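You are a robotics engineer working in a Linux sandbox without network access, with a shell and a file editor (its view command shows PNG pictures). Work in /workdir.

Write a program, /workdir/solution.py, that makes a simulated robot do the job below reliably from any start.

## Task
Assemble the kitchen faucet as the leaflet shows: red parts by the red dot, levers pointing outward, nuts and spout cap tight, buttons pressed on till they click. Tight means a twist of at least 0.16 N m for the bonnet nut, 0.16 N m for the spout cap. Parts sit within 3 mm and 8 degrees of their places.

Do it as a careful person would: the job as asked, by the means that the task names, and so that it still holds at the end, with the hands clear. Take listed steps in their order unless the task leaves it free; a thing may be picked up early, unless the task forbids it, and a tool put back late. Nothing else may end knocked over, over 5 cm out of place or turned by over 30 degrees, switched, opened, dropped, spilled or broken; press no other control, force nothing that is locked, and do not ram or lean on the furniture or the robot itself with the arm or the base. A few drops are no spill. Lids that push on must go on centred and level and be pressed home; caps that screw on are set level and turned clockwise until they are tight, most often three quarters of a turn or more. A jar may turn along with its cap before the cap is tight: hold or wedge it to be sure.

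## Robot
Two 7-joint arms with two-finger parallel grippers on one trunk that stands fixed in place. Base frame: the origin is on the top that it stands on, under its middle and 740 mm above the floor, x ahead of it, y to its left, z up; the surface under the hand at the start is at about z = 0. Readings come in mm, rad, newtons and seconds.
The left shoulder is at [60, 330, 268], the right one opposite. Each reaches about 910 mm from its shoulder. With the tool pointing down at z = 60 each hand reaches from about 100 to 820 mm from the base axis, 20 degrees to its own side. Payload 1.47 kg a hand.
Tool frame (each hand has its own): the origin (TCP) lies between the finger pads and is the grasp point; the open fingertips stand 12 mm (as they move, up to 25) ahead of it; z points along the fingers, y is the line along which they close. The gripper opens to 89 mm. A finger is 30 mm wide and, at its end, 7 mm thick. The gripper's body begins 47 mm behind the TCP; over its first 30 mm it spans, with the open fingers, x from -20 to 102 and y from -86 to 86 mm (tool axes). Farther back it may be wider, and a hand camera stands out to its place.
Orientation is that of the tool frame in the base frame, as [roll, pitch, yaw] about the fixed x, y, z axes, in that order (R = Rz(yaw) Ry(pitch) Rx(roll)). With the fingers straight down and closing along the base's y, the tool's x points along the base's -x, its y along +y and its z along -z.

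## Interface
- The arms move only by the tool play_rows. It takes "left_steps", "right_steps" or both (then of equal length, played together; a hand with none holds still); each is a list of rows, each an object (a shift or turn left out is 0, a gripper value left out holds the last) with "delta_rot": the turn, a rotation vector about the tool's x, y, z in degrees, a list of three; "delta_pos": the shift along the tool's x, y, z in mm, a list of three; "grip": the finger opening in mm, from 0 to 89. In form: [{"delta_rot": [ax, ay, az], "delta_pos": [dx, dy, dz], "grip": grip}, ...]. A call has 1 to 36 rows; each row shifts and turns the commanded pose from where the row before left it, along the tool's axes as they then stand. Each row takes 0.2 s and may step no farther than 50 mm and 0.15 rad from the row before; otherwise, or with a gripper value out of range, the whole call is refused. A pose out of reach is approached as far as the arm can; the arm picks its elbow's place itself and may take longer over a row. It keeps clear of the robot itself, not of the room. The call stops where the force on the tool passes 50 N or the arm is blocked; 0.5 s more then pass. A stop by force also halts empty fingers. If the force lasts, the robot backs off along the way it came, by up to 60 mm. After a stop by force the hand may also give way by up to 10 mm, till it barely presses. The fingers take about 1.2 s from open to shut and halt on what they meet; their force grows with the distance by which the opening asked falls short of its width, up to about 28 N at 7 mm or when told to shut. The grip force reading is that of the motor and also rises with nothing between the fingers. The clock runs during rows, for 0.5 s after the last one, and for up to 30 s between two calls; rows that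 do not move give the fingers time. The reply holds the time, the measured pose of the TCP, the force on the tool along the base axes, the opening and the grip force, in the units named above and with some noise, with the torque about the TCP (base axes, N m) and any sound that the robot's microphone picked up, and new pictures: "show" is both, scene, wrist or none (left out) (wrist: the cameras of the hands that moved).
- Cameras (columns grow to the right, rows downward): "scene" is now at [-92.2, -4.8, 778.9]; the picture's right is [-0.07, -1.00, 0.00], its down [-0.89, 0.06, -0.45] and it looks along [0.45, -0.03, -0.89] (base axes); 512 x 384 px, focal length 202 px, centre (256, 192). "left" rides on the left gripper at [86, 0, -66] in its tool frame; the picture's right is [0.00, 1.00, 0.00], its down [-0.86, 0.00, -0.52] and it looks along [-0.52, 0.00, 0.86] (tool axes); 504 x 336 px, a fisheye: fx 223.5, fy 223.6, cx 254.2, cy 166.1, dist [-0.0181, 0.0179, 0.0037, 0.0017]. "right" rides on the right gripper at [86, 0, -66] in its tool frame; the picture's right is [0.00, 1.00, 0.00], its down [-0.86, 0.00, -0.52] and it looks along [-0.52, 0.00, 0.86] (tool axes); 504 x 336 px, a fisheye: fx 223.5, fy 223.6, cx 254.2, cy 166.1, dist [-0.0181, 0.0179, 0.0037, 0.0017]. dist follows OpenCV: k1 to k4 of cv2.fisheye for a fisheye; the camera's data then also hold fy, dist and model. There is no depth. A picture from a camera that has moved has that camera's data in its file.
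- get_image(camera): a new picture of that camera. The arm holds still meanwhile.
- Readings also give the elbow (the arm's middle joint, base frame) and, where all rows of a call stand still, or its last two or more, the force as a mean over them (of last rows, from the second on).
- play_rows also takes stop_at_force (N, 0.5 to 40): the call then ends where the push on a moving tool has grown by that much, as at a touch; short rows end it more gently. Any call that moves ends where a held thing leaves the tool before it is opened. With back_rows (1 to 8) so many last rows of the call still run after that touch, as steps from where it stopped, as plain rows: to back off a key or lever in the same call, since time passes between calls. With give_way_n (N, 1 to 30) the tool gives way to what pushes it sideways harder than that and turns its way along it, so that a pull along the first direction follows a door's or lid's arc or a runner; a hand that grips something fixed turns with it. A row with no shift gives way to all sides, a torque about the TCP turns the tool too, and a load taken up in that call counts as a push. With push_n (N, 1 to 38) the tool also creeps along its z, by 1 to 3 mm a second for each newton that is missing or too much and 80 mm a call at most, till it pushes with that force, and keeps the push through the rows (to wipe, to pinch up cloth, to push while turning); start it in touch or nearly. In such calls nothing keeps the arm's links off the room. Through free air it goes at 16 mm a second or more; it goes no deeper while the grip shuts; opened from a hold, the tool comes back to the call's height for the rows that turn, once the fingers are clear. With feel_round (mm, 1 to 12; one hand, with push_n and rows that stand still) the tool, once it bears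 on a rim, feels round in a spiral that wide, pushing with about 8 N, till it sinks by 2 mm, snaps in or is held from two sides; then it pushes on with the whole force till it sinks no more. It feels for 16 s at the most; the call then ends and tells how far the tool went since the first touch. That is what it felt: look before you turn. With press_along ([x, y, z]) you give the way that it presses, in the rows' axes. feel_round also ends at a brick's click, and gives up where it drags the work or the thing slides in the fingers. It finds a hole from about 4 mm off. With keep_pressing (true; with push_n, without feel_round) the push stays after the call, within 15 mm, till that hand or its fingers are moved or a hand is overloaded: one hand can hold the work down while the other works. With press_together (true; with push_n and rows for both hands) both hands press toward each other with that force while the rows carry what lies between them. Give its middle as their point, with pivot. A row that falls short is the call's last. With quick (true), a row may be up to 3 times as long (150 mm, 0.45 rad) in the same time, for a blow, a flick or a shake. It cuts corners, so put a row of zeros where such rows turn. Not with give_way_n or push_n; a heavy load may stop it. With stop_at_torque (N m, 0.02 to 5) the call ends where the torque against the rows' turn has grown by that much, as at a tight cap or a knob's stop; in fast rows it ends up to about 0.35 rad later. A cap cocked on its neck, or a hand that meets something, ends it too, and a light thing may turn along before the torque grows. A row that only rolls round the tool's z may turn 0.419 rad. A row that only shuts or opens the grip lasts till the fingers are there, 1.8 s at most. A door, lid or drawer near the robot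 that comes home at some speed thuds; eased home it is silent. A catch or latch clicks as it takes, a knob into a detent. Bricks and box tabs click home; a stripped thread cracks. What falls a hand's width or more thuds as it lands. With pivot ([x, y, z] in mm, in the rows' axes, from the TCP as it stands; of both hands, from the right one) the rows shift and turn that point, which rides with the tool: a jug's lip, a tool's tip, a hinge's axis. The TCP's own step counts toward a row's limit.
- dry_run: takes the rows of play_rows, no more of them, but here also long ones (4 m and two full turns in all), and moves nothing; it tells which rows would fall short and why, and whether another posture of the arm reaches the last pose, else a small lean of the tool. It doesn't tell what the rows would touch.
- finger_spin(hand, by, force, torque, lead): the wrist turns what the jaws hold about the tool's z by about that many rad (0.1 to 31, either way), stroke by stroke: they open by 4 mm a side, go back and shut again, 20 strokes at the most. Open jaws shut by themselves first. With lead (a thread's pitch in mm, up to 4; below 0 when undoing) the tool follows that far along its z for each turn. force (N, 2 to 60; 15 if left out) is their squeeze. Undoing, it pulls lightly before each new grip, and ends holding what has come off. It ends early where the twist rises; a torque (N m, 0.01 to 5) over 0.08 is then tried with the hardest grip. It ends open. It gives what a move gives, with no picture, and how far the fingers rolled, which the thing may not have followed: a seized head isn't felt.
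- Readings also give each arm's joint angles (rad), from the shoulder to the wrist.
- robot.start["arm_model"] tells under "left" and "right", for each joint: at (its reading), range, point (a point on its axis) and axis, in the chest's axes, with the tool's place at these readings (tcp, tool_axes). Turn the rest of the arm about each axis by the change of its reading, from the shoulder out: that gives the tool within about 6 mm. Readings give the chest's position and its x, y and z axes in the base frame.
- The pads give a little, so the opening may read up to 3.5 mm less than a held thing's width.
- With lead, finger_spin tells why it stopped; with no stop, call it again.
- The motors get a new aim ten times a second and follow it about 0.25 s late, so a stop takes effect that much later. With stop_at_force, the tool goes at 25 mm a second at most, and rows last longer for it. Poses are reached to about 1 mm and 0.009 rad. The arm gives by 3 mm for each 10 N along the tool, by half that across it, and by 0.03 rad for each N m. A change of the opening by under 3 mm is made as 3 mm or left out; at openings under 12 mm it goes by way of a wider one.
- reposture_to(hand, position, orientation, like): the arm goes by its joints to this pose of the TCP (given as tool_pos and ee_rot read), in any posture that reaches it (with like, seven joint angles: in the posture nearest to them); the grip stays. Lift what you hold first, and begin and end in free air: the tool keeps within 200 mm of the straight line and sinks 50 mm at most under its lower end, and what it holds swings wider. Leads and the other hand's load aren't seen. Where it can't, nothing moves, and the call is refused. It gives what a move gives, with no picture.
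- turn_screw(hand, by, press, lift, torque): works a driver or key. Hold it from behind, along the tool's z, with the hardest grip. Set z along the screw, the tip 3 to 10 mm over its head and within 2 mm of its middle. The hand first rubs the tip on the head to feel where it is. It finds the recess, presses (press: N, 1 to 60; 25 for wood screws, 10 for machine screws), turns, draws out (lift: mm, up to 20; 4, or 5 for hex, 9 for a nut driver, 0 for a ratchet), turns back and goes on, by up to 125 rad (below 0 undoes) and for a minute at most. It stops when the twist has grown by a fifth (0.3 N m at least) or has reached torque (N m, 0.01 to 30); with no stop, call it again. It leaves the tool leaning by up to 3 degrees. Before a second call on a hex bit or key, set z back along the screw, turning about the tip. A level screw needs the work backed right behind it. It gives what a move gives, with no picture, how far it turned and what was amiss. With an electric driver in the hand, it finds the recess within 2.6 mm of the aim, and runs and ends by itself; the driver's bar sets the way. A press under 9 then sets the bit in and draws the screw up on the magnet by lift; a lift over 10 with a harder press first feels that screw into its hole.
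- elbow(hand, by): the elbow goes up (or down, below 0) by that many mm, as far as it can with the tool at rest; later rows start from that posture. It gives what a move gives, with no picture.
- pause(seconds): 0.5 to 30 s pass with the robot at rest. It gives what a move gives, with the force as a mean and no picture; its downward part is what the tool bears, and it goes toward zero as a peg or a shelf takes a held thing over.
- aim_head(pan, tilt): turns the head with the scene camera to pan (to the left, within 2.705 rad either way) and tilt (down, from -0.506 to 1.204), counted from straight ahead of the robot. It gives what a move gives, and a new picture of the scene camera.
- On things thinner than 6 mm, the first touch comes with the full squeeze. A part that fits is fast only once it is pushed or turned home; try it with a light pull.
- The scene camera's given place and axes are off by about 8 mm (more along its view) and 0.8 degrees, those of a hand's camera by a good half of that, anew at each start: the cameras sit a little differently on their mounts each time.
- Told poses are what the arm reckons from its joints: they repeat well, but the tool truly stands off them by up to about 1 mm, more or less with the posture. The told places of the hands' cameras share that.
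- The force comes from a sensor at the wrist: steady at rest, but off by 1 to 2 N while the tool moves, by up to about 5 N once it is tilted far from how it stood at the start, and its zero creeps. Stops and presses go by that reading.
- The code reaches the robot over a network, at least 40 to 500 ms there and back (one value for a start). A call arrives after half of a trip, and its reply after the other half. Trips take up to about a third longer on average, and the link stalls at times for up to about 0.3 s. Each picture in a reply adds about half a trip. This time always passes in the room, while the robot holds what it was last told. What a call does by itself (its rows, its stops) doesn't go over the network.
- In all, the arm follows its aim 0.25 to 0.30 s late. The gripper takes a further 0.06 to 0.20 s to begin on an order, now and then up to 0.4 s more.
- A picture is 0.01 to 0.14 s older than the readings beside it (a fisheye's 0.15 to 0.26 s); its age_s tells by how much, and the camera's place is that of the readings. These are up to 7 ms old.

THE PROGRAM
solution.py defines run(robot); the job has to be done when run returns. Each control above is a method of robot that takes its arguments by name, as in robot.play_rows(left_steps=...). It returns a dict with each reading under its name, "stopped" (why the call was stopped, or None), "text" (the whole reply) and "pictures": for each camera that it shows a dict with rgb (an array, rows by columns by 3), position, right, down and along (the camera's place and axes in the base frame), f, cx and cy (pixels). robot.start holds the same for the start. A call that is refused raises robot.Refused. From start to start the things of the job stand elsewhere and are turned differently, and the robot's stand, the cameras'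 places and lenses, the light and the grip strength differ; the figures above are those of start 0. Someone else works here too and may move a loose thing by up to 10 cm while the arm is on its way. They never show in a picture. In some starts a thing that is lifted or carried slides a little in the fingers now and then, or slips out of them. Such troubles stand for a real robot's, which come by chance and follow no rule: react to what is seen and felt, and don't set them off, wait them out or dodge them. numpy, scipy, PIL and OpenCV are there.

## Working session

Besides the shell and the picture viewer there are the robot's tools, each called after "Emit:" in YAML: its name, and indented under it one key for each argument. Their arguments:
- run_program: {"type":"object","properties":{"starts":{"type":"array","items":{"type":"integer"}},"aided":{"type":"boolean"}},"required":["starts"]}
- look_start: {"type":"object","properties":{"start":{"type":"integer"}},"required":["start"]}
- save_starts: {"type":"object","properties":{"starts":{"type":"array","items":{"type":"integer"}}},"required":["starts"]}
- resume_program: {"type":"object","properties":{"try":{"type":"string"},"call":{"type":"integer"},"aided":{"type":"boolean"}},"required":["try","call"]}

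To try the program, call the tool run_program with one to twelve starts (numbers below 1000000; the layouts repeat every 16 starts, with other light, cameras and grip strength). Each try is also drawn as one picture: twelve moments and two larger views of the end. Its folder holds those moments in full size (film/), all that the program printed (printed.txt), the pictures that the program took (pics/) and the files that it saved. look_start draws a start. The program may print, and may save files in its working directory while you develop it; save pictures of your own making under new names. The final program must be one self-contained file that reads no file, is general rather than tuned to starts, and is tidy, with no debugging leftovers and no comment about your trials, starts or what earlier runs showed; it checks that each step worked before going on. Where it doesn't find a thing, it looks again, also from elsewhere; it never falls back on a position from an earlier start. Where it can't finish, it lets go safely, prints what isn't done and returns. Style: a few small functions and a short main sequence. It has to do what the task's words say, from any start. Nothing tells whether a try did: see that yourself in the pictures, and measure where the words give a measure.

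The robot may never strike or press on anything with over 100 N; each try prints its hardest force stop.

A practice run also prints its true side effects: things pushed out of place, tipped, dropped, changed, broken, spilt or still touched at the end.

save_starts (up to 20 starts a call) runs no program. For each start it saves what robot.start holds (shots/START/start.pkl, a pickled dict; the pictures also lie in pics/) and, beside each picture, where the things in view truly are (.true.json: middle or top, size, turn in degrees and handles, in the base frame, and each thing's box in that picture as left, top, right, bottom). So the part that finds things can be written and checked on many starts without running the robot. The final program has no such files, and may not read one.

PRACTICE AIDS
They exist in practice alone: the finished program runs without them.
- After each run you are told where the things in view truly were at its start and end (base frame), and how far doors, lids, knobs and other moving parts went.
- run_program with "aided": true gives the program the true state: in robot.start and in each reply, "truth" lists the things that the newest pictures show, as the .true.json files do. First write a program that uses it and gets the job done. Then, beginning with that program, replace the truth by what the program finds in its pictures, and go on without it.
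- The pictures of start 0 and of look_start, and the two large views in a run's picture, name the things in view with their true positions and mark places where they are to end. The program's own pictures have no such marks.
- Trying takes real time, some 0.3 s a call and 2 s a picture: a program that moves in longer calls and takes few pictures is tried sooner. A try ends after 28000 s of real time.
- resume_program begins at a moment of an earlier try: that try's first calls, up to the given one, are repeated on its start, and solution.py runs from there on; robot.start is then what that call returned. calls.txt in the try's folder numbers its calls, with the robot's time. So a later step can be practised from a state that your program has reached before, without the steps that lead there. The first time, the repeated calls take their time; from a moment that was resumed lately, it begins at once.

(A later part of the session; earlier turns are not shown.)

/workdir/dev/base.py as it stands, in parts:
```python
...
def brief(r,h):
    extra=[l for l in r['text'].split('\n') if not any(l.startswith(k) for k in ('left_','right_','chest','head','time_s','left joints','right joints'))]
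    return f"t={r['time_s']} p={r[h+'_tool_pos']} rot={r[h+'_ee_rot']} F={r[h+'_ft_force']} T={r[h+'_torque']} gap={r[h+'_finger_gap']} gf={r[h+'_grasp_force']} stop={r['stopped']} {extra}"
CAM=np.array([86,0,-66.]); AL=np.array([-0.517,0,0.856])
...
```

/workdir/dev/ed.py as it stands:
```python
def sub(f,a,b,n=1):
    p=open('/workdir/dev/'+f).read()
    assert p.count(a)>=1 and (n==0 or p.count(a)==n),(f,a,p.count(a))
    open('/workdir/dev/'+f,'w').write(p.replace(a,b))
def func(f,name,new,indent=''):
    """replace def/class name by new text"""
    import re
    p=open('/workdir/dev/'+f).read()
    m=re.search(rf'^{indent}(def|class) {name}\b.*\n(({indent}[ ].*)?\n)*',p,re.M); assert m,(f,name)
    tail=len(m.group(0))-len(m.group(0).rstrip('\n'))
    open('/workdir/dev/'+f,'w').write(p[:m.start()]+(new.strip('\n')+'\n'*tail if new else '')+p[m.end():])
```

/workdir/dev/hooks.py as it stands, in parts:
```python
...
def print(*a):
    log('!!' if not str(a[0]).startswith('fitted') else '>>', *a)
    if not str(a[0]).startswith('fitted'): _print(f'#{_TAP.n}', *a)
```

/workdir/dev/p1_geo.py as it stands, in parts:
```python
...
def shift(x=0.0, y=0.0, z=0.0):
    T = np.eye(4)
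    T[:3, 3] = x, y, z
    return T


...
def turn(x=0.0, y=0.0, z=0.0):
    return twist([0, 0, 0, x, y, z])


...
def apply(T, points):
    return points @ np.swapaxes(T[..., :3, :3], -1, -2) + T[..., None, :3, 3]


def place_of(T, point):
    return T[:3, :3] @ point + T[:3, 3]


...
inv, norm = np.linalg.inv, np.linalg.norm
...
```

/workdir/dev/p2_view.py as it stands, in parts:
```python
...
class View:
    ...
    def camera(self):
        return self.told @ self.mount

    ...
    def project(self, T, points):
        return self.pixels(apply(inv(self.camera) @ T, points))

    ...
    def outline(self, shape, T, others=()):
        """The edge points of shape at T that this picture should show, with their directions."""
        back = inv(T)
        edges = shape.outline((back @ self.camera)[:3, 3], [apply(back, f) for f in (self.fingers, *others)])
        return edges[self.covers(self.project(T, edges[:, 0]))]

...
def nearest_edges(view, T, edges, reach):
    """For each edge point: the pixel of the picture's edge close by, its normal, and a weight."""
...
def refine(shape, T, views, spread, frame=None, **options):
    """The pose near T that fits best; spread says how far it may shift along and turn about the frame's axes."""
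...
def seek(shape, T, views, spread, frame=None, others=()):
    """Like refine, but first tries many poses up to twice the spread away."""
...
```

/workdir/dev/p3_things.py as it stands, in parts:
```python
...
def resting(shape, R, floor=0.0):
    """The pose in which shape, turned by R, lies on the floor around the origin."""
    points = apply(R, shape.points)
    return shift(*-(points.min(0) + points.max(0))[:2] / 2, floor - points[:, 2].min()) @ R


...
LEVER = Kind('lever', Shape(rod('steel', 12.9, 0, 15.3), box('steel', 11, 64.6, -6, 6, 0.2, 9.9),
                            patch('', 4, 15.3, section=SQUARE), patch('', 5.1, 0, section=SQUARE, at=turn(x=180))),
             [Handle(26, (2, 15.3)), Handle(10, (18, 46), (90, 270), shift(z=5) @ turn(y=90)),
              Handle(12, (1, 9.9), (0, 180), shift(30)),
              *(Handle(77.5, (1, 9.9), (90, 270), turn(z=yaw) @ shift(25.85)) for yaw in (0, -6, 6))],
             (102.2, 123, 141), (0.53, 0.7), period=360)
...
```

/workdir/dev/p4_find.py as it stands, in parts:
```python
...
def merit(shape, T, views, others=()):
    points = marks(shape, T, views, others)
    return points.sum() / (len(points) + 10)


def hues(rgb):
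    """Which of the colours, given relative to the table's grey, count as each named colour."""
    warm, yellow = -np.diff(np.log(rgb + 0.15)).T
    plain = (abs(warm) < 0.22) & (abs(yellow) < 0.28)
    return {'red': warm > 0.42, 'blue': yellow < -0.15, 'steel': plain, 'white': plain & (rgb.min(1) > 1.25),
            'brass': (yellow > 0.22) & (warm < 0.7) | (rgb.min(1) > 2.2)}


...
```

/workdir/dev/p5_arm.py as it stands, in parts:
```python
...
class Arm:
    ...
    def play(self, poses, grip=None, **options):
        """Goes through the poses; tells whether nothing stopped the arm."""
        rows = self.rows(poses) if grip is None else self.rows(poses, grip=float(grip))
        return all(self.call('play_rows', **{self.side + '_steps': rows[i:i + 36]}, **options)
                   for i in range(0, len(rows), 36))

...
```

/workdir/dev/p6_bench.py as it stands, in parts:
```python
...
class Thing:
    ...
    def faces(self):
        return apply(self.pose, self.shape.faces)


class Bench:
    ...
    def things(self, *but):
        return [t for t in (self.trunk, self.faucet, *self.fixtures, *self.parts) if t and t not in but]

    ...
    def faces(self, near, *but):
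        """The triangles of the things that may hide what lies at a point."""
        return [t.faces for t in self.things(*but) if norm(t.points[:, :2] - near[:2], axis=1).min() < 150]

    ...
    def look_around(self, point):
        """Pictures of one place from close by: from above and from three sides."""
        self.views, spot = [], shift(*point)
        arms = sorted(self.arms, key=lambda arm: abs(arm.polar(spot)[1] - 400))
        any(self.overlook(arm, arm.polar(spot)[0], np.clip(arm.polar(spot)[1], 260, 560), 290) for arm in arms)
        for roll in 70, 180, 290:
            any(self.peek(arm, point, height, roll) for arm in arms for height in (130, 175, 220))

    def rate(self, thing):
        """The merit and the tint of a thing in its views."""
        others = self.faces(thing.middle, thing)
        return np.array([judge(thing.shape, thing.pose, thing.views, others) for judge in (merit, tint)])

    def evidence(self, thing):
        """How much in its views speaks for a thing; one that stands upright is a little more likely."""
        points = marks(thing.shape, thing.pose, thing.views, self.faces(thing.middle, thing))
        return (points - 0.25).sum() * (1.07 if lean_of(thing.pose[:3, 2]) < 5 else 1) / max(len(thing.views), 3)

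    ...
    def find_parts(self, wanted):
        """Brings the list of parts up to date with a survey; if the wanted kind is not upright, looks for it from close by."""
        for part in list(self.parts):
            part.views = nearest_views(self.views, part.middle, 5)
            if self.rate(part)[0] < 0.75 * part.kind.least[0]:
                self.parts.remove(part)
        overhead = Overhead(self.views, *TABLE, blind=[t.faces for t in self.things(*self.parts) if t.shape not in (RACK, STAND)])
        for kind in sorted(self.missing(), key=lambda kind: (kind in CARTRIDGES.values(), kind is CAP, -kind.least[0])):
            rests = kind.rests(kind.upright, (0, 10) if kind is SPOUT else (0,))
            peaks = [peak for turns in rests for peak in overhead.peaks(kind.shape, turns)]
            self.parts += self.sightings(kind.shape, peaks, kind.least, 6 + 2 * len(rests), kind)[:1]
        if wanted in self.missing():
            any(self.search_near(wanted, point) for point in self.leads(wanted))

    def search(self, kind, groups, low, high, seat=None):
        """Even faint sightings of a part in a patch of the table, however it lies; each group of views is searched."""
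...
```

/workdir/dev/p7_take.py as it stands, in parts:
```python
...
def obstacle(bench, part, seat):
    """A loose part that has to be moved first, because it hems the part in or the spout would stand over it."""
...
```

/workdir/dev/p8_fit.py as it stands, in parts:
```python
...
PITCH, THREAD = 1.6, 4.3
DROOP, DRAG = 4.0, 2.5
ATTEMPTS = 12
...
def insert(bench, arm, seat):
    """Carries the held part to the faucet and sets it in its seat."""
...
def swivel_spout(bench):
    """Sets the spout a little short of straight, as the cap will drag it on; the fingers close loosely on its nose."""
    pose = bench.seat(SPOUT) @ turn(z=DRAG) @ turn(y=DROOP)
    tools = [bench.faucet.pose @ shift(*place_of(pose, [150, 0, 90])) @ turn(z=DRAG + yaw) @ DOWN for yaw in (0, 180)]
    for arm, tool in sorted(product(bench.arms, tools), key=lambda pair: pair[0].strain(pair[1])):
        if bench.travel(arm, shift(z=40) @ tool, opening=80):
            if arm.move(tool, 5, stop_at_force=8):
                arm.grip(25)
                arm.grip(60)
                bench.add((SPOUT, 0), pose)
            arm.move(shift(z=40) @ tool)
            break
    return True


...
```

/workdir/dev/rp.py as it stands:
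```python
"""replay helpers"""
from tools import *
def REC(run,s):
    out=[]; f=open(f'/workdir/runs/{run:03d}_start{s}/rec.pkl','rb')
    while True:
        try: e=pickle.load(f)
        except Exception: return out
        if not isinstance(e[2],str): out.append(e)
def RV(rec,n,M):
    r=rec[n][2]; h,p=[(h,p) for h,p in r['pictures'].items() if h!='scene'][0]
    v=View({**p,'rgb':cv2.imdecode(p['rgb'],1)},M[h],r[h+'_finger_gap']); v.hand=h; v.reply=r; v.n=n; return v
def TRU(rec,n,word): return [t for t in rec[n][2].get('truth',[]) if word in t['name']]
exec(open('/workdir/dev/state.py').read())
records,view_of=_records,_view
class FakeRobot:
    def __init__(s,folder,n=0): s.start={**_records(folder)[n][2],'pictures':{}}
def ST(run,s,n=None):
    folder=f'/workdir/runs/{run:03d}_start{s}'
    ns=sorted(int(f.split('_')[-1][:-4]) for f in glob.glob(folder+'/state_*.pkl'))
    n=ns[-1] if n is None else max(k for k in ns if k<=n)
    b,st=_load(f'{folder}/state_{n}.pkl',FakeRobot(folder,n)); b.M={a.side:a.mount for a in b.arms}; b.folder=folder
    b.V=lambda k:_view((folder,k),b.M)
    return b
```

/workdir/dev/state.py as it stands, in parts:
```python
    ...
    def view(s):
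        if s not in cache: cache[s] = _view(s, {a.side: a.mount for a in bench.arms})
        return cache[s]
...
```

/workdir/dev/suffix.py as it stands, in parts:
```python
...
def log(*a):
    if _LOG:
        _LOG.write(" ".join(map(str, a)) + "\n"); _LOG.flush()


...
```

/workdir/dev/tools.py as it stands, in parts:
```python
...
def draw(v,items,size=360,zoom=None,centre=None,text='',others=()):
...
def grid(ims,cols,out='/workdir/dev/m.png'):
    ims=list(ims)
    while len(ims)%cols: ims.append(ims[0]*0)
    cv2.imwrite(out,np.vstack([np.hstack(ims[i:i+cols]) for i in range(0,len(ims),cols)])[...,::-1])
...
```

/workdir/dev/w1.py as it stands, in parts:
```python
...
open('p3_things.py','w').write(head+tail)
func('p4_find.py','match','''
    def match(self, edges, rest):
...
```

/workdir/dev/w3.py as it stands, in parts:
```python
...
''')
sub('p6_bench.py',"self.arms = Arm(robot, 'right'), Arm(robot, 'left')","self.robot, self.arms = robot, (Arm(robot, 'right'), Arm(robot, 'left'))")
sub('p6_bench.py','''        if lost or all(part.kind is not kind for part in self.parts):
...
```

```bash
cd /workdir/dev; cat > t39.py <<'E'
from rp import *
b=ST(26,7,700); rec=records(b.folder)
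for n in (617,645,670,722): print(n,rec[n][2]['right_grasp_force'],rec[n][2]['right_finger_gap'])
r2=records('/workdir/runs/024_start14')
print([(n,r[2][s+'_grasp_force'],r[2][s+'_finger_gap']) for n,r in enumerate(r2) for s in('left','right') if s+'_steps' in r[1] and r[0]=='play_rows' and r[1][s+'_steps'][0].get('grip')==0 and 24<r[2][s+'_finger_gap']<27])
print([(n,r[2][s+'_grasp_force'],r[2][s+'_finger_gap']) for n,r in enumerate(r2) for s in('left','right') if s+'_steps' in r[1] and r[0]=='play_rows' and r[1][s+'_steps'][0].get('grip')==0 and 30<r[2][s+'_finger_gap']<50][:6])
r2=records('/workdir/runs/026_start14')
print([(n,r[2][s+'_grasp_force'],r[2][s+'_finger_gap']) for n,r in enumerate(r2) for s in('left','right') if s+'_steps' in r[1] and r[0]=='play_rows' and r[1][s+'_steps'][0].get('grip',99)<r[2][s+'_finger_gap']-8 and 24<r[2][s+'_finger_gap']<50][:8])
def sharp(shape,T,v):
    e=v.outline(shape,T); uv,n,w=nearest_edges(v,T,e,2); d=norm(uv-v.project(T,e[:,0]),axis=1)
    return (w*np.exp(-(d/0.7)**2)).mean()
ims=[]
UP,DN=LEVER.rest,resting(LEVER.shape,turn(x=180)@turn(y=-5))
print(DN.round(2), np.sort(apply(DN,LEVER.shape.points)[:,2])[[0,5,20]])
for n in range(557,750):
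    r=rec[n][2]
    if not r.get('pictures') or rec[n][0]!='play_rows': continue
    v=b.V(n); T=[t for t in r.get('truth',[]) if 'lever' in t['name'] and t['centre'][2]<12]
    if not T: continue
    t=min(T,key=lambda t:norm(v.camera[:3,3]-t['centre'])); d=norm(v.camera[:3,3]-t['centre'])
    if d>260: continue
    out=[]
    for R in UP,DN:
        P=shift(*t['centre'][:2])@turn(z=t['yaw'])@R
        P=seek(LEVER.shape,P,[v],[2,2,0,0,0,2]); out+=[merit(LEVER.shape,P,[v]),sharp(LEVER.shape,P,v)]
        if d<175 and n>660: ims.append(draw(v,[(LEVER.shape,P)],size=300,text=f'{n} {t["tilt"]}'))
    print(n,round(d),'tilt',t['tilt'],np.round(out,2),'diff',np.round(np.subtract(out[:2],out[2:]),2))
grid(ims,4)
E
python3 t39.py
```

```text
617 28.1 25.6
645 27.6 25.6
670 28.2 26.0
722 27.8 25.6
[(426, 27.7, 25.7), (575, 28.0, 25.7)]
[(131, 27.6, 34.1), (157, 28.1, 34.1), (184, 27.3, 34.1), (200, 28.0, 34.1), (205, 27.5, 34.1), (210, 28.3, 34.1)]
[(127, 27.9, 34.1), (153, 27.9, 34.1), (179, 27.5, 34.1), (191, 27.9, 34.1), (196, 28.0, 34.1), (201, 27.8, 34.1), (206, 28.1, 34.1), (211, 27.6, 34.1)]
[[  1.     0.    -0.09 -25.13]
 [ -0.    -1.    -0.     0.  ]
 [ -0.09   0.    -1.    16.36]
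 [  0.     0.     0.     1.  ]] [0.   0.06 0.49]
566 178 tilt 0 [0.75 0.46 0.73 0.34] diff [0.02 0.12]
577 241 tilt 0 [0.67 0.48 0.65 0.43] diff [0.02 0.05]
580 229 tilt 0 [0.66 0.43 0.59 0.38] diff [0.06 0.05]
583 177 tilt 0 [0.77 0.44 0.77 0.5 ] diff [ 0.   -0.07]
587 177 tilt 0 [0.76 0.5  0.75 0.37] diff [0.01 0.13]
614 197 tilt 0 [0.75 0.5  0.69 0.34] diff [0.05 0.16]
629 239 tilt 0 [0.71 0.52 0.62 0.36] diff [0.1  0.16]
632 201 tilt 0 [0.8  0.6  0.8  0.42] diff [0.   0.18]
635 222 tilt 0 [0.74 0.5  0.71 0.37] diff [0.03 0.13]
642 195 tilt 0 [0.75 0.47 0.71 0.37] diff [0.03 0.1 ]
654 212 tilt 0 [0.7  0.45 0.67 0.36] diff [0.03 0.09]
657 214 tilt 0 [0.74 0.5  0.7  0.38] diff [0.03 0.11]
660 219 tilt 0 [0.72 0.46 0.71 0.33] diff [0.01 0.13]
667 197 tilt 0 [0.69 0.45 0.56 0.3 ] diff [0.14 0.15]
683 207 tilt 175 [0.73 0.41 0.74 0.48] diff [-0.01 -0.07]
686 228 tilt 175 [0.69 0.35 0.71 0.48] diff [-0.02 -0.13]
689 222 tilt 175 [0.69 0.27 0.69 0.32] diff [-0.   -0.05]
693 190 tilt 175 [0.63 0.37 0.64 0.43] diff [-0.01 -0.06]
709 225 tilt 0 [0.68 0.47 0.61 0.37] diff [0.07 0.11]
712 205 tilt 0 [0.79 0.38 0.77 0.34] diff [0.02 0.04]
715 217 tilt 0 [0.73 0.5  0.71 0.35] diff [0.03 0.14]
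719 197 tilt 0 [0.74 0.5  0.71 0.35] diff [0.03 0.15]
734 220 tilt 0 [0.78 0.55 0.75 0.44] diff [0.04 0.11]
737 247 tilt 0 [0.75 0.46 0.81 0.39] diff [-0.07  0.07]
740 229 tilt 0 [0.59 0.45 0.53 0.29] diff [0.06 0.16]
744 177 tilt 0 [0.67 0.4  0.64 0.37] diff [0.03 0.03]Traceback (most recent call last):
  File "/workdir/dev/t39.py", line 28, in <module>
    grid(ims,4)
    ~~~~^^^^^^^
  File "/workdir/dev/tools.py", line 23, in grid
    cv2.imwrite(out,np.vstack([np.hstack(ims[i:i+cols]) for i in range(0,len(ims),cols)])[...,::-1])
                    ~~~~~~~~~^^^^^^^^^^^^^^^^^^^^^^^^^^^^^^^^^^^^^^^^^^^^^^^^^^^^^^^^^^^^
    return _nx.concatenate(arrs, 0, dtype=dtype, casting=casting)
           ~~~~~~~~~~~~~~~^^^^^^^^^^^^^^^^^^^^^^^^^^^^^^^^^^^^^^^
ValueError: need at least one array to concatenate
```

```bash
cd /workdir/dev; cat t23.py; cat > /tmp/e.py <<'E'
import sys; sys.path.insert(0,'/workdir/dev')
from ed import *
sub('p8_fit.py',"place_of(pose, [150, 0, 90])","place_of(pose, [150, PLAY, 90])")
sub('p8_fit.py',"DROOP, DRAG = 4.0, 2.5","DROOP, DRAG, PLAY = 4.0, 2.5, 4.0")
sub('p4_find.py',"""def hues(rgb):""",'''def crispness(shape, T, view, others=()):
    """How exactly the outline of shape, at its best near T, meets the picture's edges; it tells near likenesses apart."""
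    T = refine(shape, T, [view], [1, 1, 0, 0, 0, 1], others=others, reaches=(2, 1.5))
    edges = view.outline(shape, T, others)
    uv, _, weight = nearest_edges(view, T, edges, 2)
    return weight @ np.exp(-2 * ((uv - view.project(T, edges[:, 0])) ** 2).sum(1)) / (len(edges) + 10)


def hues(rgb):''')
func('p6_bench.py','search_near','''
    def likeliest(self, things):
        """Of things sorted by their evidence, the first one or a rival that comes close and shows more crisply."""
        ties = [thing for thing in things[1:6] if self.evidence(thing) > 0.88 * self.evidence(things[0])]
        return max(things[:1] + ties, key=lambda t: sum(crispness(t.shape, t.pose, v, self.faces(t.middle)) for v in t.views))

    def search_near(self, kind, point, seat=None):
        """Looks for a part around a point; tells whether it clearly is there. What has often misled is not clear."""
        self.look_around(point)
        found = self.search(kind, [self.views[:1], self.views], point[:2] - 160, point[:2] + 160, seat)
        self.hints += found[:1]
        clear = [thing for thing in found if sum(norm(thing.middle - place) < 8 for place in self.failures) < 3]
        if clear and self.rate(clear[0])[0] > 0.8 * kind.least[0]:
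            self.parts.append(self.likeliest(clear))
            return True
        return False
''','    ')
E
python3 /tmp/e.py; grep -H -A1 "= search" ../runs/02[46]*/log.txt | grep "= search" | grep "views 4" | cut -c1-120
```

```text
"""local search on the recorded drops"""
from rp import *
from rp import _view
NAME={'spout cap':CAP,'swivel spout':SPOUT,'cold button':BUTTONS['blue'],'hot button':BUTTONS['red'],'lever handle':LEVER,'bonnet nut':NUT,'bell cover':BELL,'hot cartridge':CARTRIDGES['red'],'cold cartridge':CARTRIDGES['blue'],'spray diverter':DIVERTER,'bearing ring':RING}
def cases(s):
    b=ST(22,s); b.faucet.shape=FAUCET; b.parts=[]
    near=pickle.load(open(b.folder+'/near.pkl','rb'))
    return b,[(t,[_view(g,b.M) for g in got]) for t,got in near if got]

if __name__=='__main__':
  for s in map(int,sys.argv[1:]):
    b,C=cases(s); out=[]; SURVEY=b.views
    for t,views in C:
        kind=NAME[t['name']]; c=np.array(t['centre']); t0=time.time()
        b.parts=[Thing(NAME[u['name']].shape,T,NAME[u['name']]) for u,T in pickle.load(open(f'known{s}.pkl','rb')) if T is not None and u['centre']!=t['centre']]
        top=sorted(nearest_views(SURVEY,c,9),key=lambda v:norm(v.camera[:2,3]-c[:2]))[:1]; b.views=top+views
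        F=b.search(kind,[top,b.views],c[:2]-160,c[:2]+160)
        twins=[np.array(u['centre']) for u,_ in C if u['name']==t['name']]
        own=[f for f in F if norm(f.middle-c)<(45 if kind is SPOUT else 15)]; false=[f for f in F if all(norm(f.middle-w)>(45 if kind is SPOUT else 15) for w in twins)]
        d=lambda f:f'[{b.evidence(f):.0f} {b.rate(f)[0]:.2f} {b.rate(f)[1]:.2f} L{lean_of(f.pose[:3,2]):.0f}/{heading(f.pose[:3,2]):.0f} d{norm(f.middle-c):.0f}]'
        uniq=[]
        for f in own:
            if all(norm(f.pose[:3,2]-u.pose[:3,2])>0.2 for u in uniq): uniq.append(f)
        print(s,t['name'],t['tilt'],f'{time.time()-t0:.0f}s',kind.least,' '.join(map(d,uniq[:3])),'FALSE',' '.join(d(f)+min(C,key=lambda u:norm(u[0]['centre']-f.middle))[0]['name'][-6:]+f'{min(norm(u[0]["centre"]-f.middle) for u in C):.0f}' for f in false[:1]),flush=True)
        out.append((t,own[0].pose if own else None))
    pickle.dump(out,open(f'fallen{s}.pkl','wb'))
../runs/024_start11/log.txt:  = search [27.1s] spout [ 286.5 -591.9] [ 606.5 -271.9] views 4
../runs/024_start11/log.txt:  = search [22.0s] blue cartridge [383.1  84.3] [703.1 404.3] views 4
../runs/024_start11/log.txt:  = search [23.6s] blue cartridge [383.   84.7] [703.  404.7] views 4
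../runs/024_start11/log.txt:  = search [23.4s] blue cartridge [383.4  85.4] [703.4 405.4] views 4
../runs/024_start11/log.txt:  = search [55.1s] bell [ 39.8 -72.4] [359.8 247.6] views 4
../runs/024_start11/log.txt:  = search [43.3s] ring [ 40.1 -72.4] [360.1 247.6] views 4
../runs/024_start11/log.txt:  = search [51.1s] lever [ 141.2 -630.7] [ 461.2 -310.7] views 4
../runs/024_start11/log.txt:  = search [10.6s] blue button [ 110.4 -126.8] [430.4 193.2] views 4
../runs/024_start14/log.txt:  = search [41.4s] nut [142.5 309.9] [462.5 629.9] views 4
../runs/024_start14/log.txt:  = search [47.1s] nut [390.9 170. ] [710.9 490. ] views 4
../runs/024_start14/log.txt:  = search [31.4s] diverter [142.3 -35.8] [462.3 284.2] views 4
../runs/024_start14/log.txt:  = search [28.6s] diverter [  79.5 -275.9] [399.5  44.1] views 4
../runs/024_start14/log.txt:  = search [54.8s] lever [ 173.4 -167.2] [493.4 152.8] views 4
../runs/024_start14/log.txt:  = search [70.9s] lever [285.6 147.6] [605.6 467.6] views 4
../runs/024_start14/log.txt:  = search [66.2s] lever [287.5 162.3] [607.5 482.3] views 4
../runs/024_start14/log.txt:  = search [73.5s] lever [231.9 103.8] [551.9 423.8] views 4
../runs/024_start14/log.txt:  = search [64.9s] lever [ 307.  -179.2] [627.  140.8] views 4
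../runs/024_start14/log.txt:  = search [56.8s] lever [301.9 -52.9] [621.9 267.1] views 4
../runs/024_start14/log.txt:  = search [69.1s] lever [288.5 143.2] [608.5 463.2] views 4
../runs/024_start14/log.txt:  = search [75.5s] lever [ 311.5 -528.9] [ 631.5 -208.9] views 4
../runs/024_start14/log.txt:  = search [75.9s] lever [285.8 110.2] [605.8 430.2] views 4
../runs/024_start14/log.txt:  = search [77.5s] lever [291.1 167.2] [611.1 487.2] views 4
../runs/024_start14/log.txt:  = search [77.5s] lever [289.3 172.7] [609.3 492.7] views 4
../runs/024_start14/log.txt:  = search [76.4s] lever [290.4 103.8] [610.4 423.8] views 4
../runs/024_start14/log.txt:  = search [73.4s] lever [289.7 166.9] [609.7 486.9] views 4
../runs/024_start14/log.txt:  = search [63.4s] lever [288.9 168.9] [608.9 488.9] views 4
../runs/026_start1/log.txt:  = search [55.5s] bell [ 39.6 -71.9] [359.6 248.1] views 4
../runs/026_start1/log.txt:  = search [13.4s] red button [ 143.1 -629.5] [ 463.1 -309.5] views 4
../runs/026_start10/log.txt:  = search [34.1s] diverter [142.4  30.5] [462.4 350.5] views 4
../runs/026_start10/log.txt:  = search [30.9s] ring [163.6 265.7] [483.6 585.7] views 4
../runs/026_start10/log.txt:  = search [12.9s] red button [ 142.9 -630.8] [ 462.9 -310.8] views 4
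../runs/026_start10/log.txt:  = search [13.1s] blue button [ 143.  -630.1] [ 463.  -310.1] views 4
../runs/026_start11/log.txt:  = search [25.6s] spout [ 286.3 -591.6] [ 606.3 -271.6] views 4
../runs/026_start11/log.txt:  = search [51.6s] bell [ 50.5 -45.4] [370.5 274.6] views 4
../runs/026_start11/log.txt:  = search [51.7s] ring [ 41.4 -73.3] [361.4 246.7] views 4
../runs/026_start11/log.txt:  = search [54.6s] lever [ 143.4 -630.2] [ 463.4 -310.2] views 4
../runs/026_start11/log.txt:  = search [13.3s] blue button [ 80.  -44.5] [400.  275.5] views 4
../runs/026_start11/log.txt:  = search [29.7s] spout [ 283.1 -594.2] [ 603.1 -274.2] views 4
../runs/026_start11/log.txt:  = search [27.7s] spout [  38.8 -248.5] [358.8  71.5] views 4
../runs/026_start11/log.txt:  = search [28.5s] spout [381.2 251.8] [701.2 571.8] views 4
../runs/026_start11/log.txt:  = search [29.4s] spout [383.5  84.8] [703.5 404.8] views 4
../runs/026_start11/log.txt:  = search [12.2s] red button [ 142.3 -628.5] [ 462.3 -308.5] views 4
../runs/026_start14/log.txt:  = search [36.7s] nut [142.3 310.4] [462.3 630.4] views 4
../runs/026_start14/log.txt:  = search [41.0s] nut [390.6 170.4] [710.6 490.4] views 4
../runs/026_start14/log.txt:  = search [58.2s] lever [ 40.5 -73. ] [360.5 247. ] views 4
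../runs/026_start14/log.txt:  = search [64.5s] lever [ 140.1 -630.5] [ 460.1 -310.5] views 4
../runs/026_start14/log.txt:  = search [62.3s] lever [ 143.4 -630.5] [ 463.4 -310.5] views 4
../runs/026_start14/log.txt:  = search [60.4s] lever [ 142.9 -630.3] [ 462.9 -310.3] views 4
../runs/026_start14/log.txt:  = search [55.6s] lever [ 142.4 -629.6] [ 462.4 -309.6] views 4
../runs/026_start14/log.txt:  = search [12.8s] red button [  80.  -275.7] [400.   44.3] views 4
../runs/026_start14/log.txt:  = search [13.3s] blue button [  78.7 -275. ] [398.7  45. ] views 4
../runs/026_start2/log.txt:  = search [14.5s] blue button [  74.1 -186.2] [394.1 133.8] views 4
../runs/026_start2/log.txt:  = search [46.7s] cap [ 81.2 -44. ] [401.2 276. ] views 4
../runs/026_start2/log.txt:  = search [70.6s] lever [ 113.6 -669.9] [ 433.6 -349.9] views 4
../runs/026_start2/log.txt:  = search [11.5s] red button [  -0.5 -470.3] [ 319.5 -150.3] views 4
../runs/026_start2/log.txt:  = search [11.3s] red button [   0.  -470.5] [ 320.  -150.5] views 4
../runs/026_start2/log.txt:  = search [11.9s] red button [ 143.2 -629.1] [ 463.2 -309.1] views 4
../runs/026_start7/log.txt:  = search [21.5s] nut [ 39.6 -73. ] [359.6 247. ] views 4
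../runs/026_start7/log.txt:  = search [37.9s] ring [114.9 -10.3] [434.9 309.7] views 4
../runs/026_start7/log.txt:  = search [48.3s] cap [  75.5 -187.6] [395.5 132.4] views 4
../runs/026_start7/log.txt:  = search [72.2s] lever [145.2 -65.8] [465.2 254.2] views 4
../runs/026_start7/log.txt:  = search [73.9s] lever [145.4 -65.8] [465.4 254.2] views 4
../runs/026_start7/log.txt:  = search [46.8s] lever [ -23.9 -703.3] [ 296.1 -383.3] views 4
../runs/026_start7/log.txt:  = search [53.0s] lever [  21.  -762.9] [ 341.  -442.9] views 4
../runs/026_start7/log.txt:  = search [71.7s] lever [ 141.7 -626.9] [ 461.7 -306.9] views 4
../runs/026_start7/log.txt:  = search [72.8s] lever [ 115.6 -668. ] [ 435.6 -348. ] views 4
../runs/026_start7/log.txt:  = search [53.1s] lever [ 229.8 -486.9] [ 549.8 -166.9] views 4
../runs/026_start7/log.txt:  = search [69.3s] lever [ 142.  -629.9] [ 462.  -309.9] views 4
```

```bash
cd /workdir/runs; cat > ../dev/sm <<'E'
#!/bin/bash
# usage: sm run start from-pattern to-pattern [width]
awk "/$3/{f=1} /$4/{if(f)exit} f" /workdir/runs/$1_start$2/log.txt | awk '/= search/{print; c=0; next} /^      /{if(c++<1)print; next} {print}' | grep -E "^(  =|      |!!|====|>>)|squeeze" | grep -v -E "unwind|find_fix|= fit |obstacle.*None|= aim" | sed -E 's/ \[[0-9.]+s\]//; s/ +/ /g' | cut -c1-${5:-200}
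E
chmod +x ../dev/sm; ../dev/sm 026 14 "FIT spout" "FIT red button" | head -75
```

```text
======== FIT spout after call 362
 = obstacle lever at [334.1 -6.8 7.7] yaw -82 lean 0 truth [334.0, -8.0, 8.0] yaw -82.0 tilt 0 err [ 0.1 1.2 -0.3]
 = approach left square False handle 4 open 86.5 polar [-52.1 427.3 19.6 0. -0. 54.1] part in tool [-9. 25.8 19.6] lean 0
 = sight lever at [334.8 -6.9 7.7] yaw -83 lean 0 truth [334.0, -8.0, 8.0] yaw -82.0 tilt 0 err [ 0.8 1.1 -0.3] merit 0.67
#369 t=765 L close_on>squeeze>grip 1 p=[322.8 -7.6 20.1] yaw=-179 F=[0.5 0.7 0.7] Tz=-0.03 g=78.7 
 = check_hold held [-9.1 25.9 19.9] lean 0.1 moved [-0. 0.3 0. -0.1 0. -0. ] merit 0.57 lever at [334.2 -6.6 52.9] yaw -83 lean 1 truth [333.0, -7.0, 52.0] yaw -82.0 tilt 5 err [1.2 0.4 0.9]
 = put_down lever at [200.5 87. 8.7] yaw 30 lean 0 truth [200.0, 86.0, 9.0] yaw 31.0 tilt 0 err [ 0.5 1. -0.3] foot 0.8 polar [-60.2 292.5 20.8 0.3 0.1 174.2]
======== FIT spout after call 376
 = search lever [ 40.5 -73. ] [360.5 247. ] views 4
 102 [0.75, 1.0] lever at [199.5 86. 5.6] yaw 32 lean 176 truth [200.0, 86.0, 8.0] yaw 32.0 tilt 0 err [-0.5 0. -2.4]
 = obstacle lever at [199.5 86. 5.6] yaw 32 lean 176 truth [200.0, 86.0, 8.0] yaw 32.0 tilt 0 err [-0.5 0. -2.4]
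 = approach right square False handle 0 open 44 polar [ 73.9 413.4 31.2 -6.4 -25.6 168.2] part in tool [-1.7 0. 17.9] lean 150
 = sight lever at [199.3 85.6 4.8] yaw 32 lean 176 truth [200.0, 86.0, 8.0] yaw 32.0 tilt 0 err [-0.7 -0.4 -3.2] merit 0.78
#400 t=865 R close_on>squeeze>grip 1 p=[174.8 65.5 30.5] yaw=62 F=[ 0.4 0.1 -0.7] Tz=0.05 g=25.7 
 = check_hold held [-2. 0.1 17.9] lean 150.0 moved [-0.6 0.4 0.4 -0.2 0.1 -0.4] merit 0.61 lever at [194. 75.9 47.3] yaw 32 lean 176 truth [195.0, 77.0, 51.0] yaw 32.0 tilt 0 err [-1. -1.1 -3.7]
 = put_down lever at [ 300.1 -470.5 37.6] yaw -110 lean 96 truth [303.0, -474.0, 37.0] yaw -104.0 tilt 80 err [-2.9 3.5 0.6] foot 1.1 polar [-27.8 299.6 69.5 2.2 54.3 177.3]
======== FIT spout after call 408
 = search lever [ 140.1 -630.5] [ 460.1 -310.5] views 4
 63 [0.57, 1.0] lever at [ 320.8 -459.4 10.3] yaw -130 lean 87 truth [321.0, -459.0, 11.0] yaw -130.0 tilt 90 err [-0.2 -0.4 -0.7]
 = approach right square True handle 0 open 58.4 polar [ -5.1 498.2 57.2 -0. -1.1 233.6] part in tool [ 0. -0. 57.4] lean 0
 = sight spout at [ 503.3 -327.3 41. ] yaw 139 lean 1 truth [503.0, -328.0, 43.0] yaw -131.0 tilt 1 err [ 0.3 0.7 -2. ] merit 0.68
#427 t=944 R close_on>squeeze>grip 1 p=[ 556.9 -375. 57.4] yaw=49 F=[ 0.1 -0.2 -0.9] Tz=0.05 g=40.1 
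 = check_hold held [-1.4 0. 57.5] lean 0.4 moved [-0. 0.8 0. 0.4 -0. 0. ] merit 0.77 spout at [ 502.2 -328.6 85.8] yaw 139 lean 1 truth [503.0, -328.0, 88.0] yaw -131.0 tilt 1 err [-0.8 -0.6 -2.2]
 = check_hold held [-1.6 0.1 57.5] lean 0.8 moved [-0. 0.2 0. 0.4 -0. 0. ] merit 0.69 spout at [330.5 1.5 193.8] yaw 180 lean 1 truth [330.0, 1.0, 196.0] yaw -91.0 tilt 0 err [ 0.5 0.5 -2.2]
 = check_hold held [-1.8 0.1 57.5] lean 1.1 moved [-0. 0.2 0. 0.3 -0. 0. ] merit 0.71 spout at [329.7 1.5 192.2] yaw 180 lean 0 truth [329.0, 1.0, 194.0] yaw -91.0 tilt 0 err [ 0.7 0.5 -1.8]
 = check_hold held [-1.9 0.1 57.4] lean 1.3 moved [-0. 0.1 0. 0.2 -0. -0. ] merit 0.71 spout at [328.7 -0.1 192.1] yaw -180 lean 0 truth [329.0, 0.0, 194.0] yaw -90.0 tilt 0 err [-0.3 -0.1 -1.9]
 = lower True above goal [ 0. -0.9 -1. ]
 = inspect off seat [-0.5 0.5 -1.2 -0. 3.2 0.1] merit 0.57 spout at [327.9 0.1 108.4] yaw -180 lean 3 truth [328.0, 0.0, 111.0] yaw -90.0 tilt 4 err [-0.1 0.1 -2.6]
>> fitted: spout
 = swivel_spout None
======== FIT cap after call 449
 = approach right square True handle 0 open 58 polar [ 22.3 279.8 32.2 -0. 0. 187.5] part in tool [ 0. 0. 32.2] lean 0
 = sight cap at [ 318.8 -224.4 16. ] yaw -0 lean 0 truth [318.0, -225.0, 16.0] yaw -104.0 tilt 0 err [ 0.8 0.6 -0. ] merit 0.69
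#459 t=993 R close_on>squeeze>grip 1 p=[ 319.4 -224.6 32.1] yaw=30 F=[0.1 0. 0.3] Tz=0.04 g=39.6 
 = check_hold held [-1.3 0. 32.1] lean 0.1 moved [-0.2 -0.2 -0. -0.1 0.1 0. ] merit 0.50 cap at [ 318.8 -224.5 61.1] yaw 0 lean 0 truth [319.0, -225.0, 61.0] yaw -104.0 tilt 0 err [-0.2 0.5 0.1]
 = check_hold held [-1. -0. 32.1] lean 0.2 moved [ 0.2 0.2 -0. -0. 0.1 -0. ] merit 0.38 cap at [399.7 0.9 164.6] yaw 120 lean 1 truth [400.0, 0.0, 165.0] yaw 15.0 tilt 0 err [-0.3 0.9 -0.4]
 = lower True above goal [-0.9 -1.1 0.2]
#472 t=1033 R close_on>squeeze>grip 1 p=[400.2 -0.2 142.1] yaw=149 F=[ 1. 0.9 -0.2] Tz=0.04 g=39.6 
#477 t=1042 R close_on>squeeze>grip 1 p=[399.2 0.1 141.1] yaw=150 F=[ 1.9 2.4 -0.5] Tz=0.04 g=39.6 
#482 t=1052 R close_on>squeeze>grip 1 p=[399.6 0. 139.6] yaw=149 F=[ 1.6 1.8 -0.6] Tz=0.03 g=39.1 
#487 t=1061 R close_on>squeeze>grip 1 p=[400.7 -0.8 138.9] yaw=149 F=[2. 0.5 1.5] Tz=0.03 g=39.1 
#492 t=1066 R close_on>squeeze>grip 1 p=[400. -0.2 138. ] yaw=120 F=[ 0.4 0. -0.4] Tz=0.06 g=39.1 
 = press height -0.3
 = inspect off seat [-0.1 -0. -0.3 0. 0. -0. ] merit 0.42 cap at [400.4 0.5 127.3] yaw -0 lean 0 truth [400.0, 0.0, 128.0] yaw 1.0 tilt 0 err [ 0.4 0.5 -0.7] SPOUT truth [330.0, 1.0, 114.0] yaw -92.0 
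>> fitted: cap
======== FIT lever after call 501
 = approach right square True handle 0 open 44 polar [ 68.3 292.4 27.2 -0. 0. 243.7] part in tool [ 0. -0. 27.2] lean 0
 = sight lever at [145.6 -44.7 7.7] yaw 147 lean 0 truth [145.0, -45.0, 8.0] yaw 147.0 tilt 0 err [ 0.6 0.3 -0.3] merit 0.73
#508 t=1106 R close_on>squeeze>grip 1 p=[166.7 -59.7 27.8] yaw=132 F=[ 0. -0.3 0.6] Tz=0.05 g=25.7 
 = check_hold held [-0.5 0. 27.8] lean 0.1 moved [-0.3 0.1 0. 0. 0.1 -0.2] merit 0.50 lever at [145.4 -45. 52.2] yaw 147 lean 1 truth [145.0, -45.0, 53.0] yaw 146.0 tilt 0 err [ 0.4 0. -0.8]
 = check_hold held [-0.7 -0. 27.8] lean 0.0 moved [-0.2 0.1 0. -0. -0.1 0.2] merit 0.59 lever at [400. 129.3 149.3] yaw 90 lean 0 truth [401.0, 130.0, 150.0] yaw 90.0 tilt 0 err [-1. -0.7 -0.7]
 = check_hold held [-0.7 -0. 27.8] lean 0.1 moved [-0. 0. -0. -0. -0.1 -0.1] merit 0.60 lever at [400.2 128. 148.6] yaw 90 lean 0 truth [401.0, 128.0, 149.0] yaw 89.0 tilt 1 err [-0.8 0. -0.4]
 = lower True above goal [ 0. 0.1 -0.7]
 = inspect off seat [-0.2 -0.2 -0.4 -0. 1.2 0.8] merit 0.58 lever at [400.4 128.4 108.9] yaw 91 lean 1 truth [401.0, 128.0, 110.0] yaw 89.0 tilt 0 err [-0.6 0.4 -1.1]
>> fitted: lever
======== FIT lever after call 521
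 = approach right square False handle 1 open 28 polar [-27.8 285.4 34.7 3.9 -4. 257.7] part in tool [32. -5. 25.2] lean 90
 = sight lever at [ 321.9 -458.2 10. ] yaw -129 lean 87 truth [321.0, -459.0, 11.0] yaw -130.0 tilt 90 err [ 0.9 0.8 -1. ] merit 0.67
#528 t=1141 R close_on>squeeze>grip 1 p=[ 313.2 -462.3 34. ] yaw=51 F=[ 0.3 -0.3 0.1] Tz=0.03 g=11.3 
 = check_hold held [30.9 -5.5 18. ] lean 90.0 moved [ 0.8 -6.9 -0.5 -0. -0.9 5.2] merit 0.58 lever at [ 318.1 -458.9 59.3] yaw -128 lean 87 truth [318.0, -460.0, 56.0] yaw -129.0 tilt 88 err [0.1 1.1 
 = put_down lever at [ 303.4 -470.5 22.1] yaw 59 lean 40 truth [302.0, -469.0, 20.0] yaw 54.0 tilt 41 err [ 1.4 -1.5 2.1] foot 9.5 polar [-29.3 298.7 33.1 5. 50. 83.6]
======== FIT lever after call 535
 = search lever [ 143.4 -630.5] [ 463.4 -310.5] views 4
 75 [0.62, 1.0] lever at [ 293. -459.9 10.7] yaw 51 lean 94 truth [293.0, -460.0, 11.0] yaw 50.0 tilt 90 err [ 0. 0.1 -0.3]
 = approach right square False handle 1 open 28 polar [-27.4 269.1 35.3 -5.5 -3.1 78.9] part in tool [32. -5. 25.2] lean 90
 = sight lever at [ 292.1 -460.1 10.3] yaw 51 lean 91 truth [293.0, -460.0, 11.0] yaw 50.0 tilt 90 err [-0.9 -0.1 -0.7] merit 0.70
#554 t=1227 R close_on>squeeze>grip 1 p=[ 298.3 -455.1 34.8] yaw=-129 F=[ 0.2 -0.2 -0.1] Tz=0.02 g=10.8 
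 = check_hold held [31.5 -5.5 25.1] lean 90.0 moved [ 0.6 -0. -0.5 0. -0.9 0. ] merit 0.38 lever at [ 293.1 -457.8 55.5] yaw 52 lean 90 truth [294.0, -458.0, 56.0] yaw 51.0 tilt 90 err [-0.9 0.2 -0.5]
 = put_down lever at [ 302.9 -470.3 17. ] yaw 150 lean 48 truth [302.0, -470.0, 17.0] yaw 150.0 tilt 47 err [ 0.9 -0.3 0. ] foot 2.5 polar [-26.1 275.4 34. -41.8 2.6 175.2]
======== FIT lever after call 561
 = search lever [ 142.9 -630.3] [ 462.9 -310.3] views 4
 65 [0.58, 1.0] lever at [ 298.1 -476.6 10. ] yaw 147 lean 93 truth [298.0, -477.0, 11.0] yaw 146.0 tilt 90 err [ 0.1 0.4 -1. ]
 = approach right square False handle 4 open 89 polar [-33.8 279.7 24.3 53.2 1.5 270.7] part in tool [ 2. 25.8 21.3] lean 40
 = sight lever at [ 298.2 -476.8 10.2] yaw 146 lean 90 truth [298.0, -477.0, 11.0] yaw 146.0 tilt 90 err [ 0.2 0.2 -0.8] merit 0.48
#583 t=1312 R close_on>squeeze>grip 1 p=[ 292.4 -486.3 24.9] yaw=56 F=[0.6 0.4 1. ] Tz=0.06 g=78.5 
```

```bash
cd /workdir/runs; ../dev/sm 026 14 "#583" "FIT red button" 170 | head -12; echo; ../dev/sm 026 2 "FIT red button" "FIT blue button" 190 | head -30
```

```text
#583 t=1312 R close_on>squeeze>grip 1 p=[ 292.4 -486.3 24.9] yaw=56 F=[0.6 0.4 1. ] Tz=0.06 g=78.5 
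 = check_hold held [ 2.4 25.9 21.5] lean 40.0 moved [-0. -0.1 -0.1 0. 0.1 -0.2] merit 0.59 lever at [ 287.7 -493. 46.9] yaw 146 lean 90 truth [288.0, -493.0, 47.0] yaw 14
 = put_down lever at [ 302.4 -469.6 11.4] yaw 90 lean 8 truth [303.0, -470.0, 11.0] yaw 90.0 tilt 8 err [-0.6 0.4 0.4] foot 2.5 polar [-28.9 291.6 23.7 -12.6 29.6 203.3]
======== FIT lever after call 590
 = search lever [ 142.4 -629.6] [ 462.4 -309.6] views 4
 96 [0.74, 1.0] lever at [ 304.7 -469.7 7.7] yaw 93 lean 0 truth [305.0, -470.0, 8.0] yaw 92.0 tilt 0 err [-0.3 0.3 -0.3]
 = approach right square True handle 0 open 44 polar [-34. 296.4 27.2 0. 0. 126.5] part in tool [ 0. 0. 27.2] lean 0
 = sight lever at [ 304.5 -469.7 7.7] yaw 93 lean 0 truth [305.0, -470.0, 8.0] yaw 92.0 tilt 0 err [-0.5 0.3 -0.3] merit 0.75
#610 t=1391 R close_on>squeeze>grip 1 p=[ 304.8 -496.1 27.8] yaw=-87 F=[ 0.2 -0.3 0.7] Tz=0.03 g=25.9 
 = check_hold held [-0.1 -0. 28. ] lean 0.1 moved [ 0.5 -0. 0. 0. -0.1 -0.8] merit 0.61 lever at [ 304.6 -469.1 51.9] yaw 92 lean 1 truth [305.0, -470.0, 52.0] yaw 91.0 t
 = check_hold held [-0.3 0. 28. ] lean 0.1 moved [ 0.1 0. 0. 0. -0.1 -0.2] merit 0.63 lever at [ 399.2 -127.5 148.6] yaw -90 lean 1 truth [399.0, -128.0, 149.0] yaw -91.0
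 = check_hold held [-0.3 0. 28. ] lean 0.2 moved [ 0.1 0. 0. 0. -0.1 0.1] merit 0.62 lever at [ 400.5 -127.5 149.3] yaw -90 lean 0 truth [400.0, -128.0, 149.0] yaw -90.0 

======== FIT red button after call 540
 = approach right square False handle 0 open 39 polar [ 11.6 110.7 30.6 -2.4 39.9 183.4] part in tool [13.3 0. 28.8] lean 40
 = sight red button at [ 159.7 -311.2 6.5] yaw -0 lean 0 truth [161.0, -310.0, 6.0] yaw -57.0 tilt 0 err [-1.3 -1.2 0.5] merit 0.79
#547 t=1329 R close_on>squeeze>grip 1 p=[ 168.4 -307.5 31.6] yaw=15 F=[0.4 0.7 0.3] Tz=0.01 g=20.8 
 = check_hold held [13.7 0. 29.6] lean 40.0 moved [ 0.1 0. -0.1 -0. 0. -0. ] merit 0.70 red button at [ 159.7 -310.2 17.9] yaw 0 lean 0 truth [160.0, -309.0, 18.0] yaw -58.0 tilt 0 err [-0.3
 = put_down red button at [ 159.5 -310.3 6.4] yaw -0 lean 0 truth [161.0, -310.0, 6.0] yaw -58.0 tilt 0 err [-1.5 -0.3 0.4] foot -0.1 polar [ 11.5 109.9 31.4 -2.6 39.8 183.4]
======== FIT red button after call 627
 = search red button [ -0.5 -470.3] [ 319.5 -150.3] views 4
 56 [0.86, 0.99] red button at [ 160.3 -309.8 6.5] yaw -0 lean 0 truth [161.0, -310.0, 6.0] yaw -58.0 tilt 0 err [-0.7 0.2 0.5]
 = approach right square False handle 0 open 39 polar [ 11. 106.1 31.3 5.7 29.5 169. ] part in tool [12.3 0. 29. ] lean 30
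 = sight red button at [ 159.3 -310.1 6.5] yaw -0 lean 0 truth [161.0, -310.0, 6.0] yaw -58.0 tilt 0 err [-1.7 -0.1 0.5] merit 0.81
#651 t=1430 R close_on>squeeze>grip 1 p=[ 164.4 -310.1 31.5] yaw=-0 F=[0.3 0.9 0.1] Tz=0.02 g=20.4 
 = check_hold held [12.8 0. 28.9] lean 30.0 moved [-0.1 -0. 0. 0. 0. -0. ] merit 0.58 red button at [ 160.1 -310.8 11. ] yaw -0 lean 0 truth [160.0, -310.0, 11.0] yaw -57.0 tilt 0 err [ 0.1 
 = put_down red button at [ 160. -310.5 6.8] yaw -0 lean 0 truth [160.0, -310.0, 7.0] yaw -57.0 tilt 0 err [ 0. -0.5 -0.2] foot 0.3 polar [ 10.7 105.3 31.8 5.7 29.6 169. ]
======== FIT red button after call 731
 = search red button [ 0. -470.5] [ 320. -150.5] views 4
 57 [0.86, 0.99] red button at [ 159.8 -310.4 6.5] yaw -0 lean 0 truth [160.0, -310.0, 6.0] yaw -57.0 tilt 0 err [-0.2 -0.4 0.5]
 = approach right square False handle 0 open 39 polar [ 11.4 110. 30.6 -2.5 39.9 183.5] part in tool [13.3 0. 28.8] lean 40
 = sight red button at [ 160.4 -310.4 6.5] yaw -0 lean 0 truth [160.0, -310.0, 6.0] yaw -57.0 tilt 0 err [ 0.4 -0.4 0.5] merit 0.80
#778 t=1548 R close_on>squeeze>grip 1 p=[ 169.2 -308. 31.1] yaw=15 F=[0.5 1. 0.2] Tz=0.03 g=20.8 
 = check_hold held [13.1 -0. 29.6] lean 40.0 moved [-0. 0. -0. -0. 0. 0.] merit 0.71 red button at [ 175.4 -306.8 45.4] yaw -0 lean 0 truth [176.0, -306.0, 45.0] yaw -57.0 tilt 0 err [-0.6 -
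 = put_down red button at [ 303.2 -469.1 6.8] yaw -90 lean 0 truth [304.0, -469.0, 6.0] yaw -147.0 tilt 0 err [-0.8 -0.1 0.8] foot 0.3 polar [-31.1 286.7 31.4 27.9 29. 136.2]
======== FIT red button after call 785
 = search red button [ 143.2 -629.1] [ 463.2 -309.1] views 4
 52 [0.89, 1.0] red button at [ 303.4 -468.8 6.5] yaw -0 lean 0 truth [304.0, -469.0, 6.0] yaw -147.0 tilt 0 err [-0.6 0.2 0.5]
 = approach right square True handle 0 open 39 polar [-29.7 280.2 27.3 0. 0. 164.7] part in tool [ 0. 0. 27.3] lean 0
 = sight red button at [ 302.9 -468.7 6.5] yaw -0 lean 0 truth [304.0, -469.0, 6.0] yaw -147.0 tilt 0 err [-1.1 0.3 0.5] merit 0.81
#804 t=1617 R close_on>squeeze>grip 1 p=[ 304.1 -468.3 26.9] yaw=-45 F=[ 0.5 0.4 -0.4] Tz=-0.04 g=20.4 
 = check_hold held [-0.5 0. 26.9] lean 0.0 moved [-0.1 0.1 -0. -0. -0. 0. ] merit 0.46 red button at [ 303.1 -468.9 51.6] yaw -0 lean 1 truth [304.0, -469.0, 51.0] yaw -147.0 tilt 0 err [-0.
 = check_hold held [-0.5 0. 26.9] lean 0.0 moved [ 0. -0. -0. -0. -0. -0.] merit 0.45 red button at [399. -47.9 149.2] yaw 90 lean 0 truth [399.0, -47.0, 149.0] yaw -57.0 tilt 0 err [ 0. -0.
```

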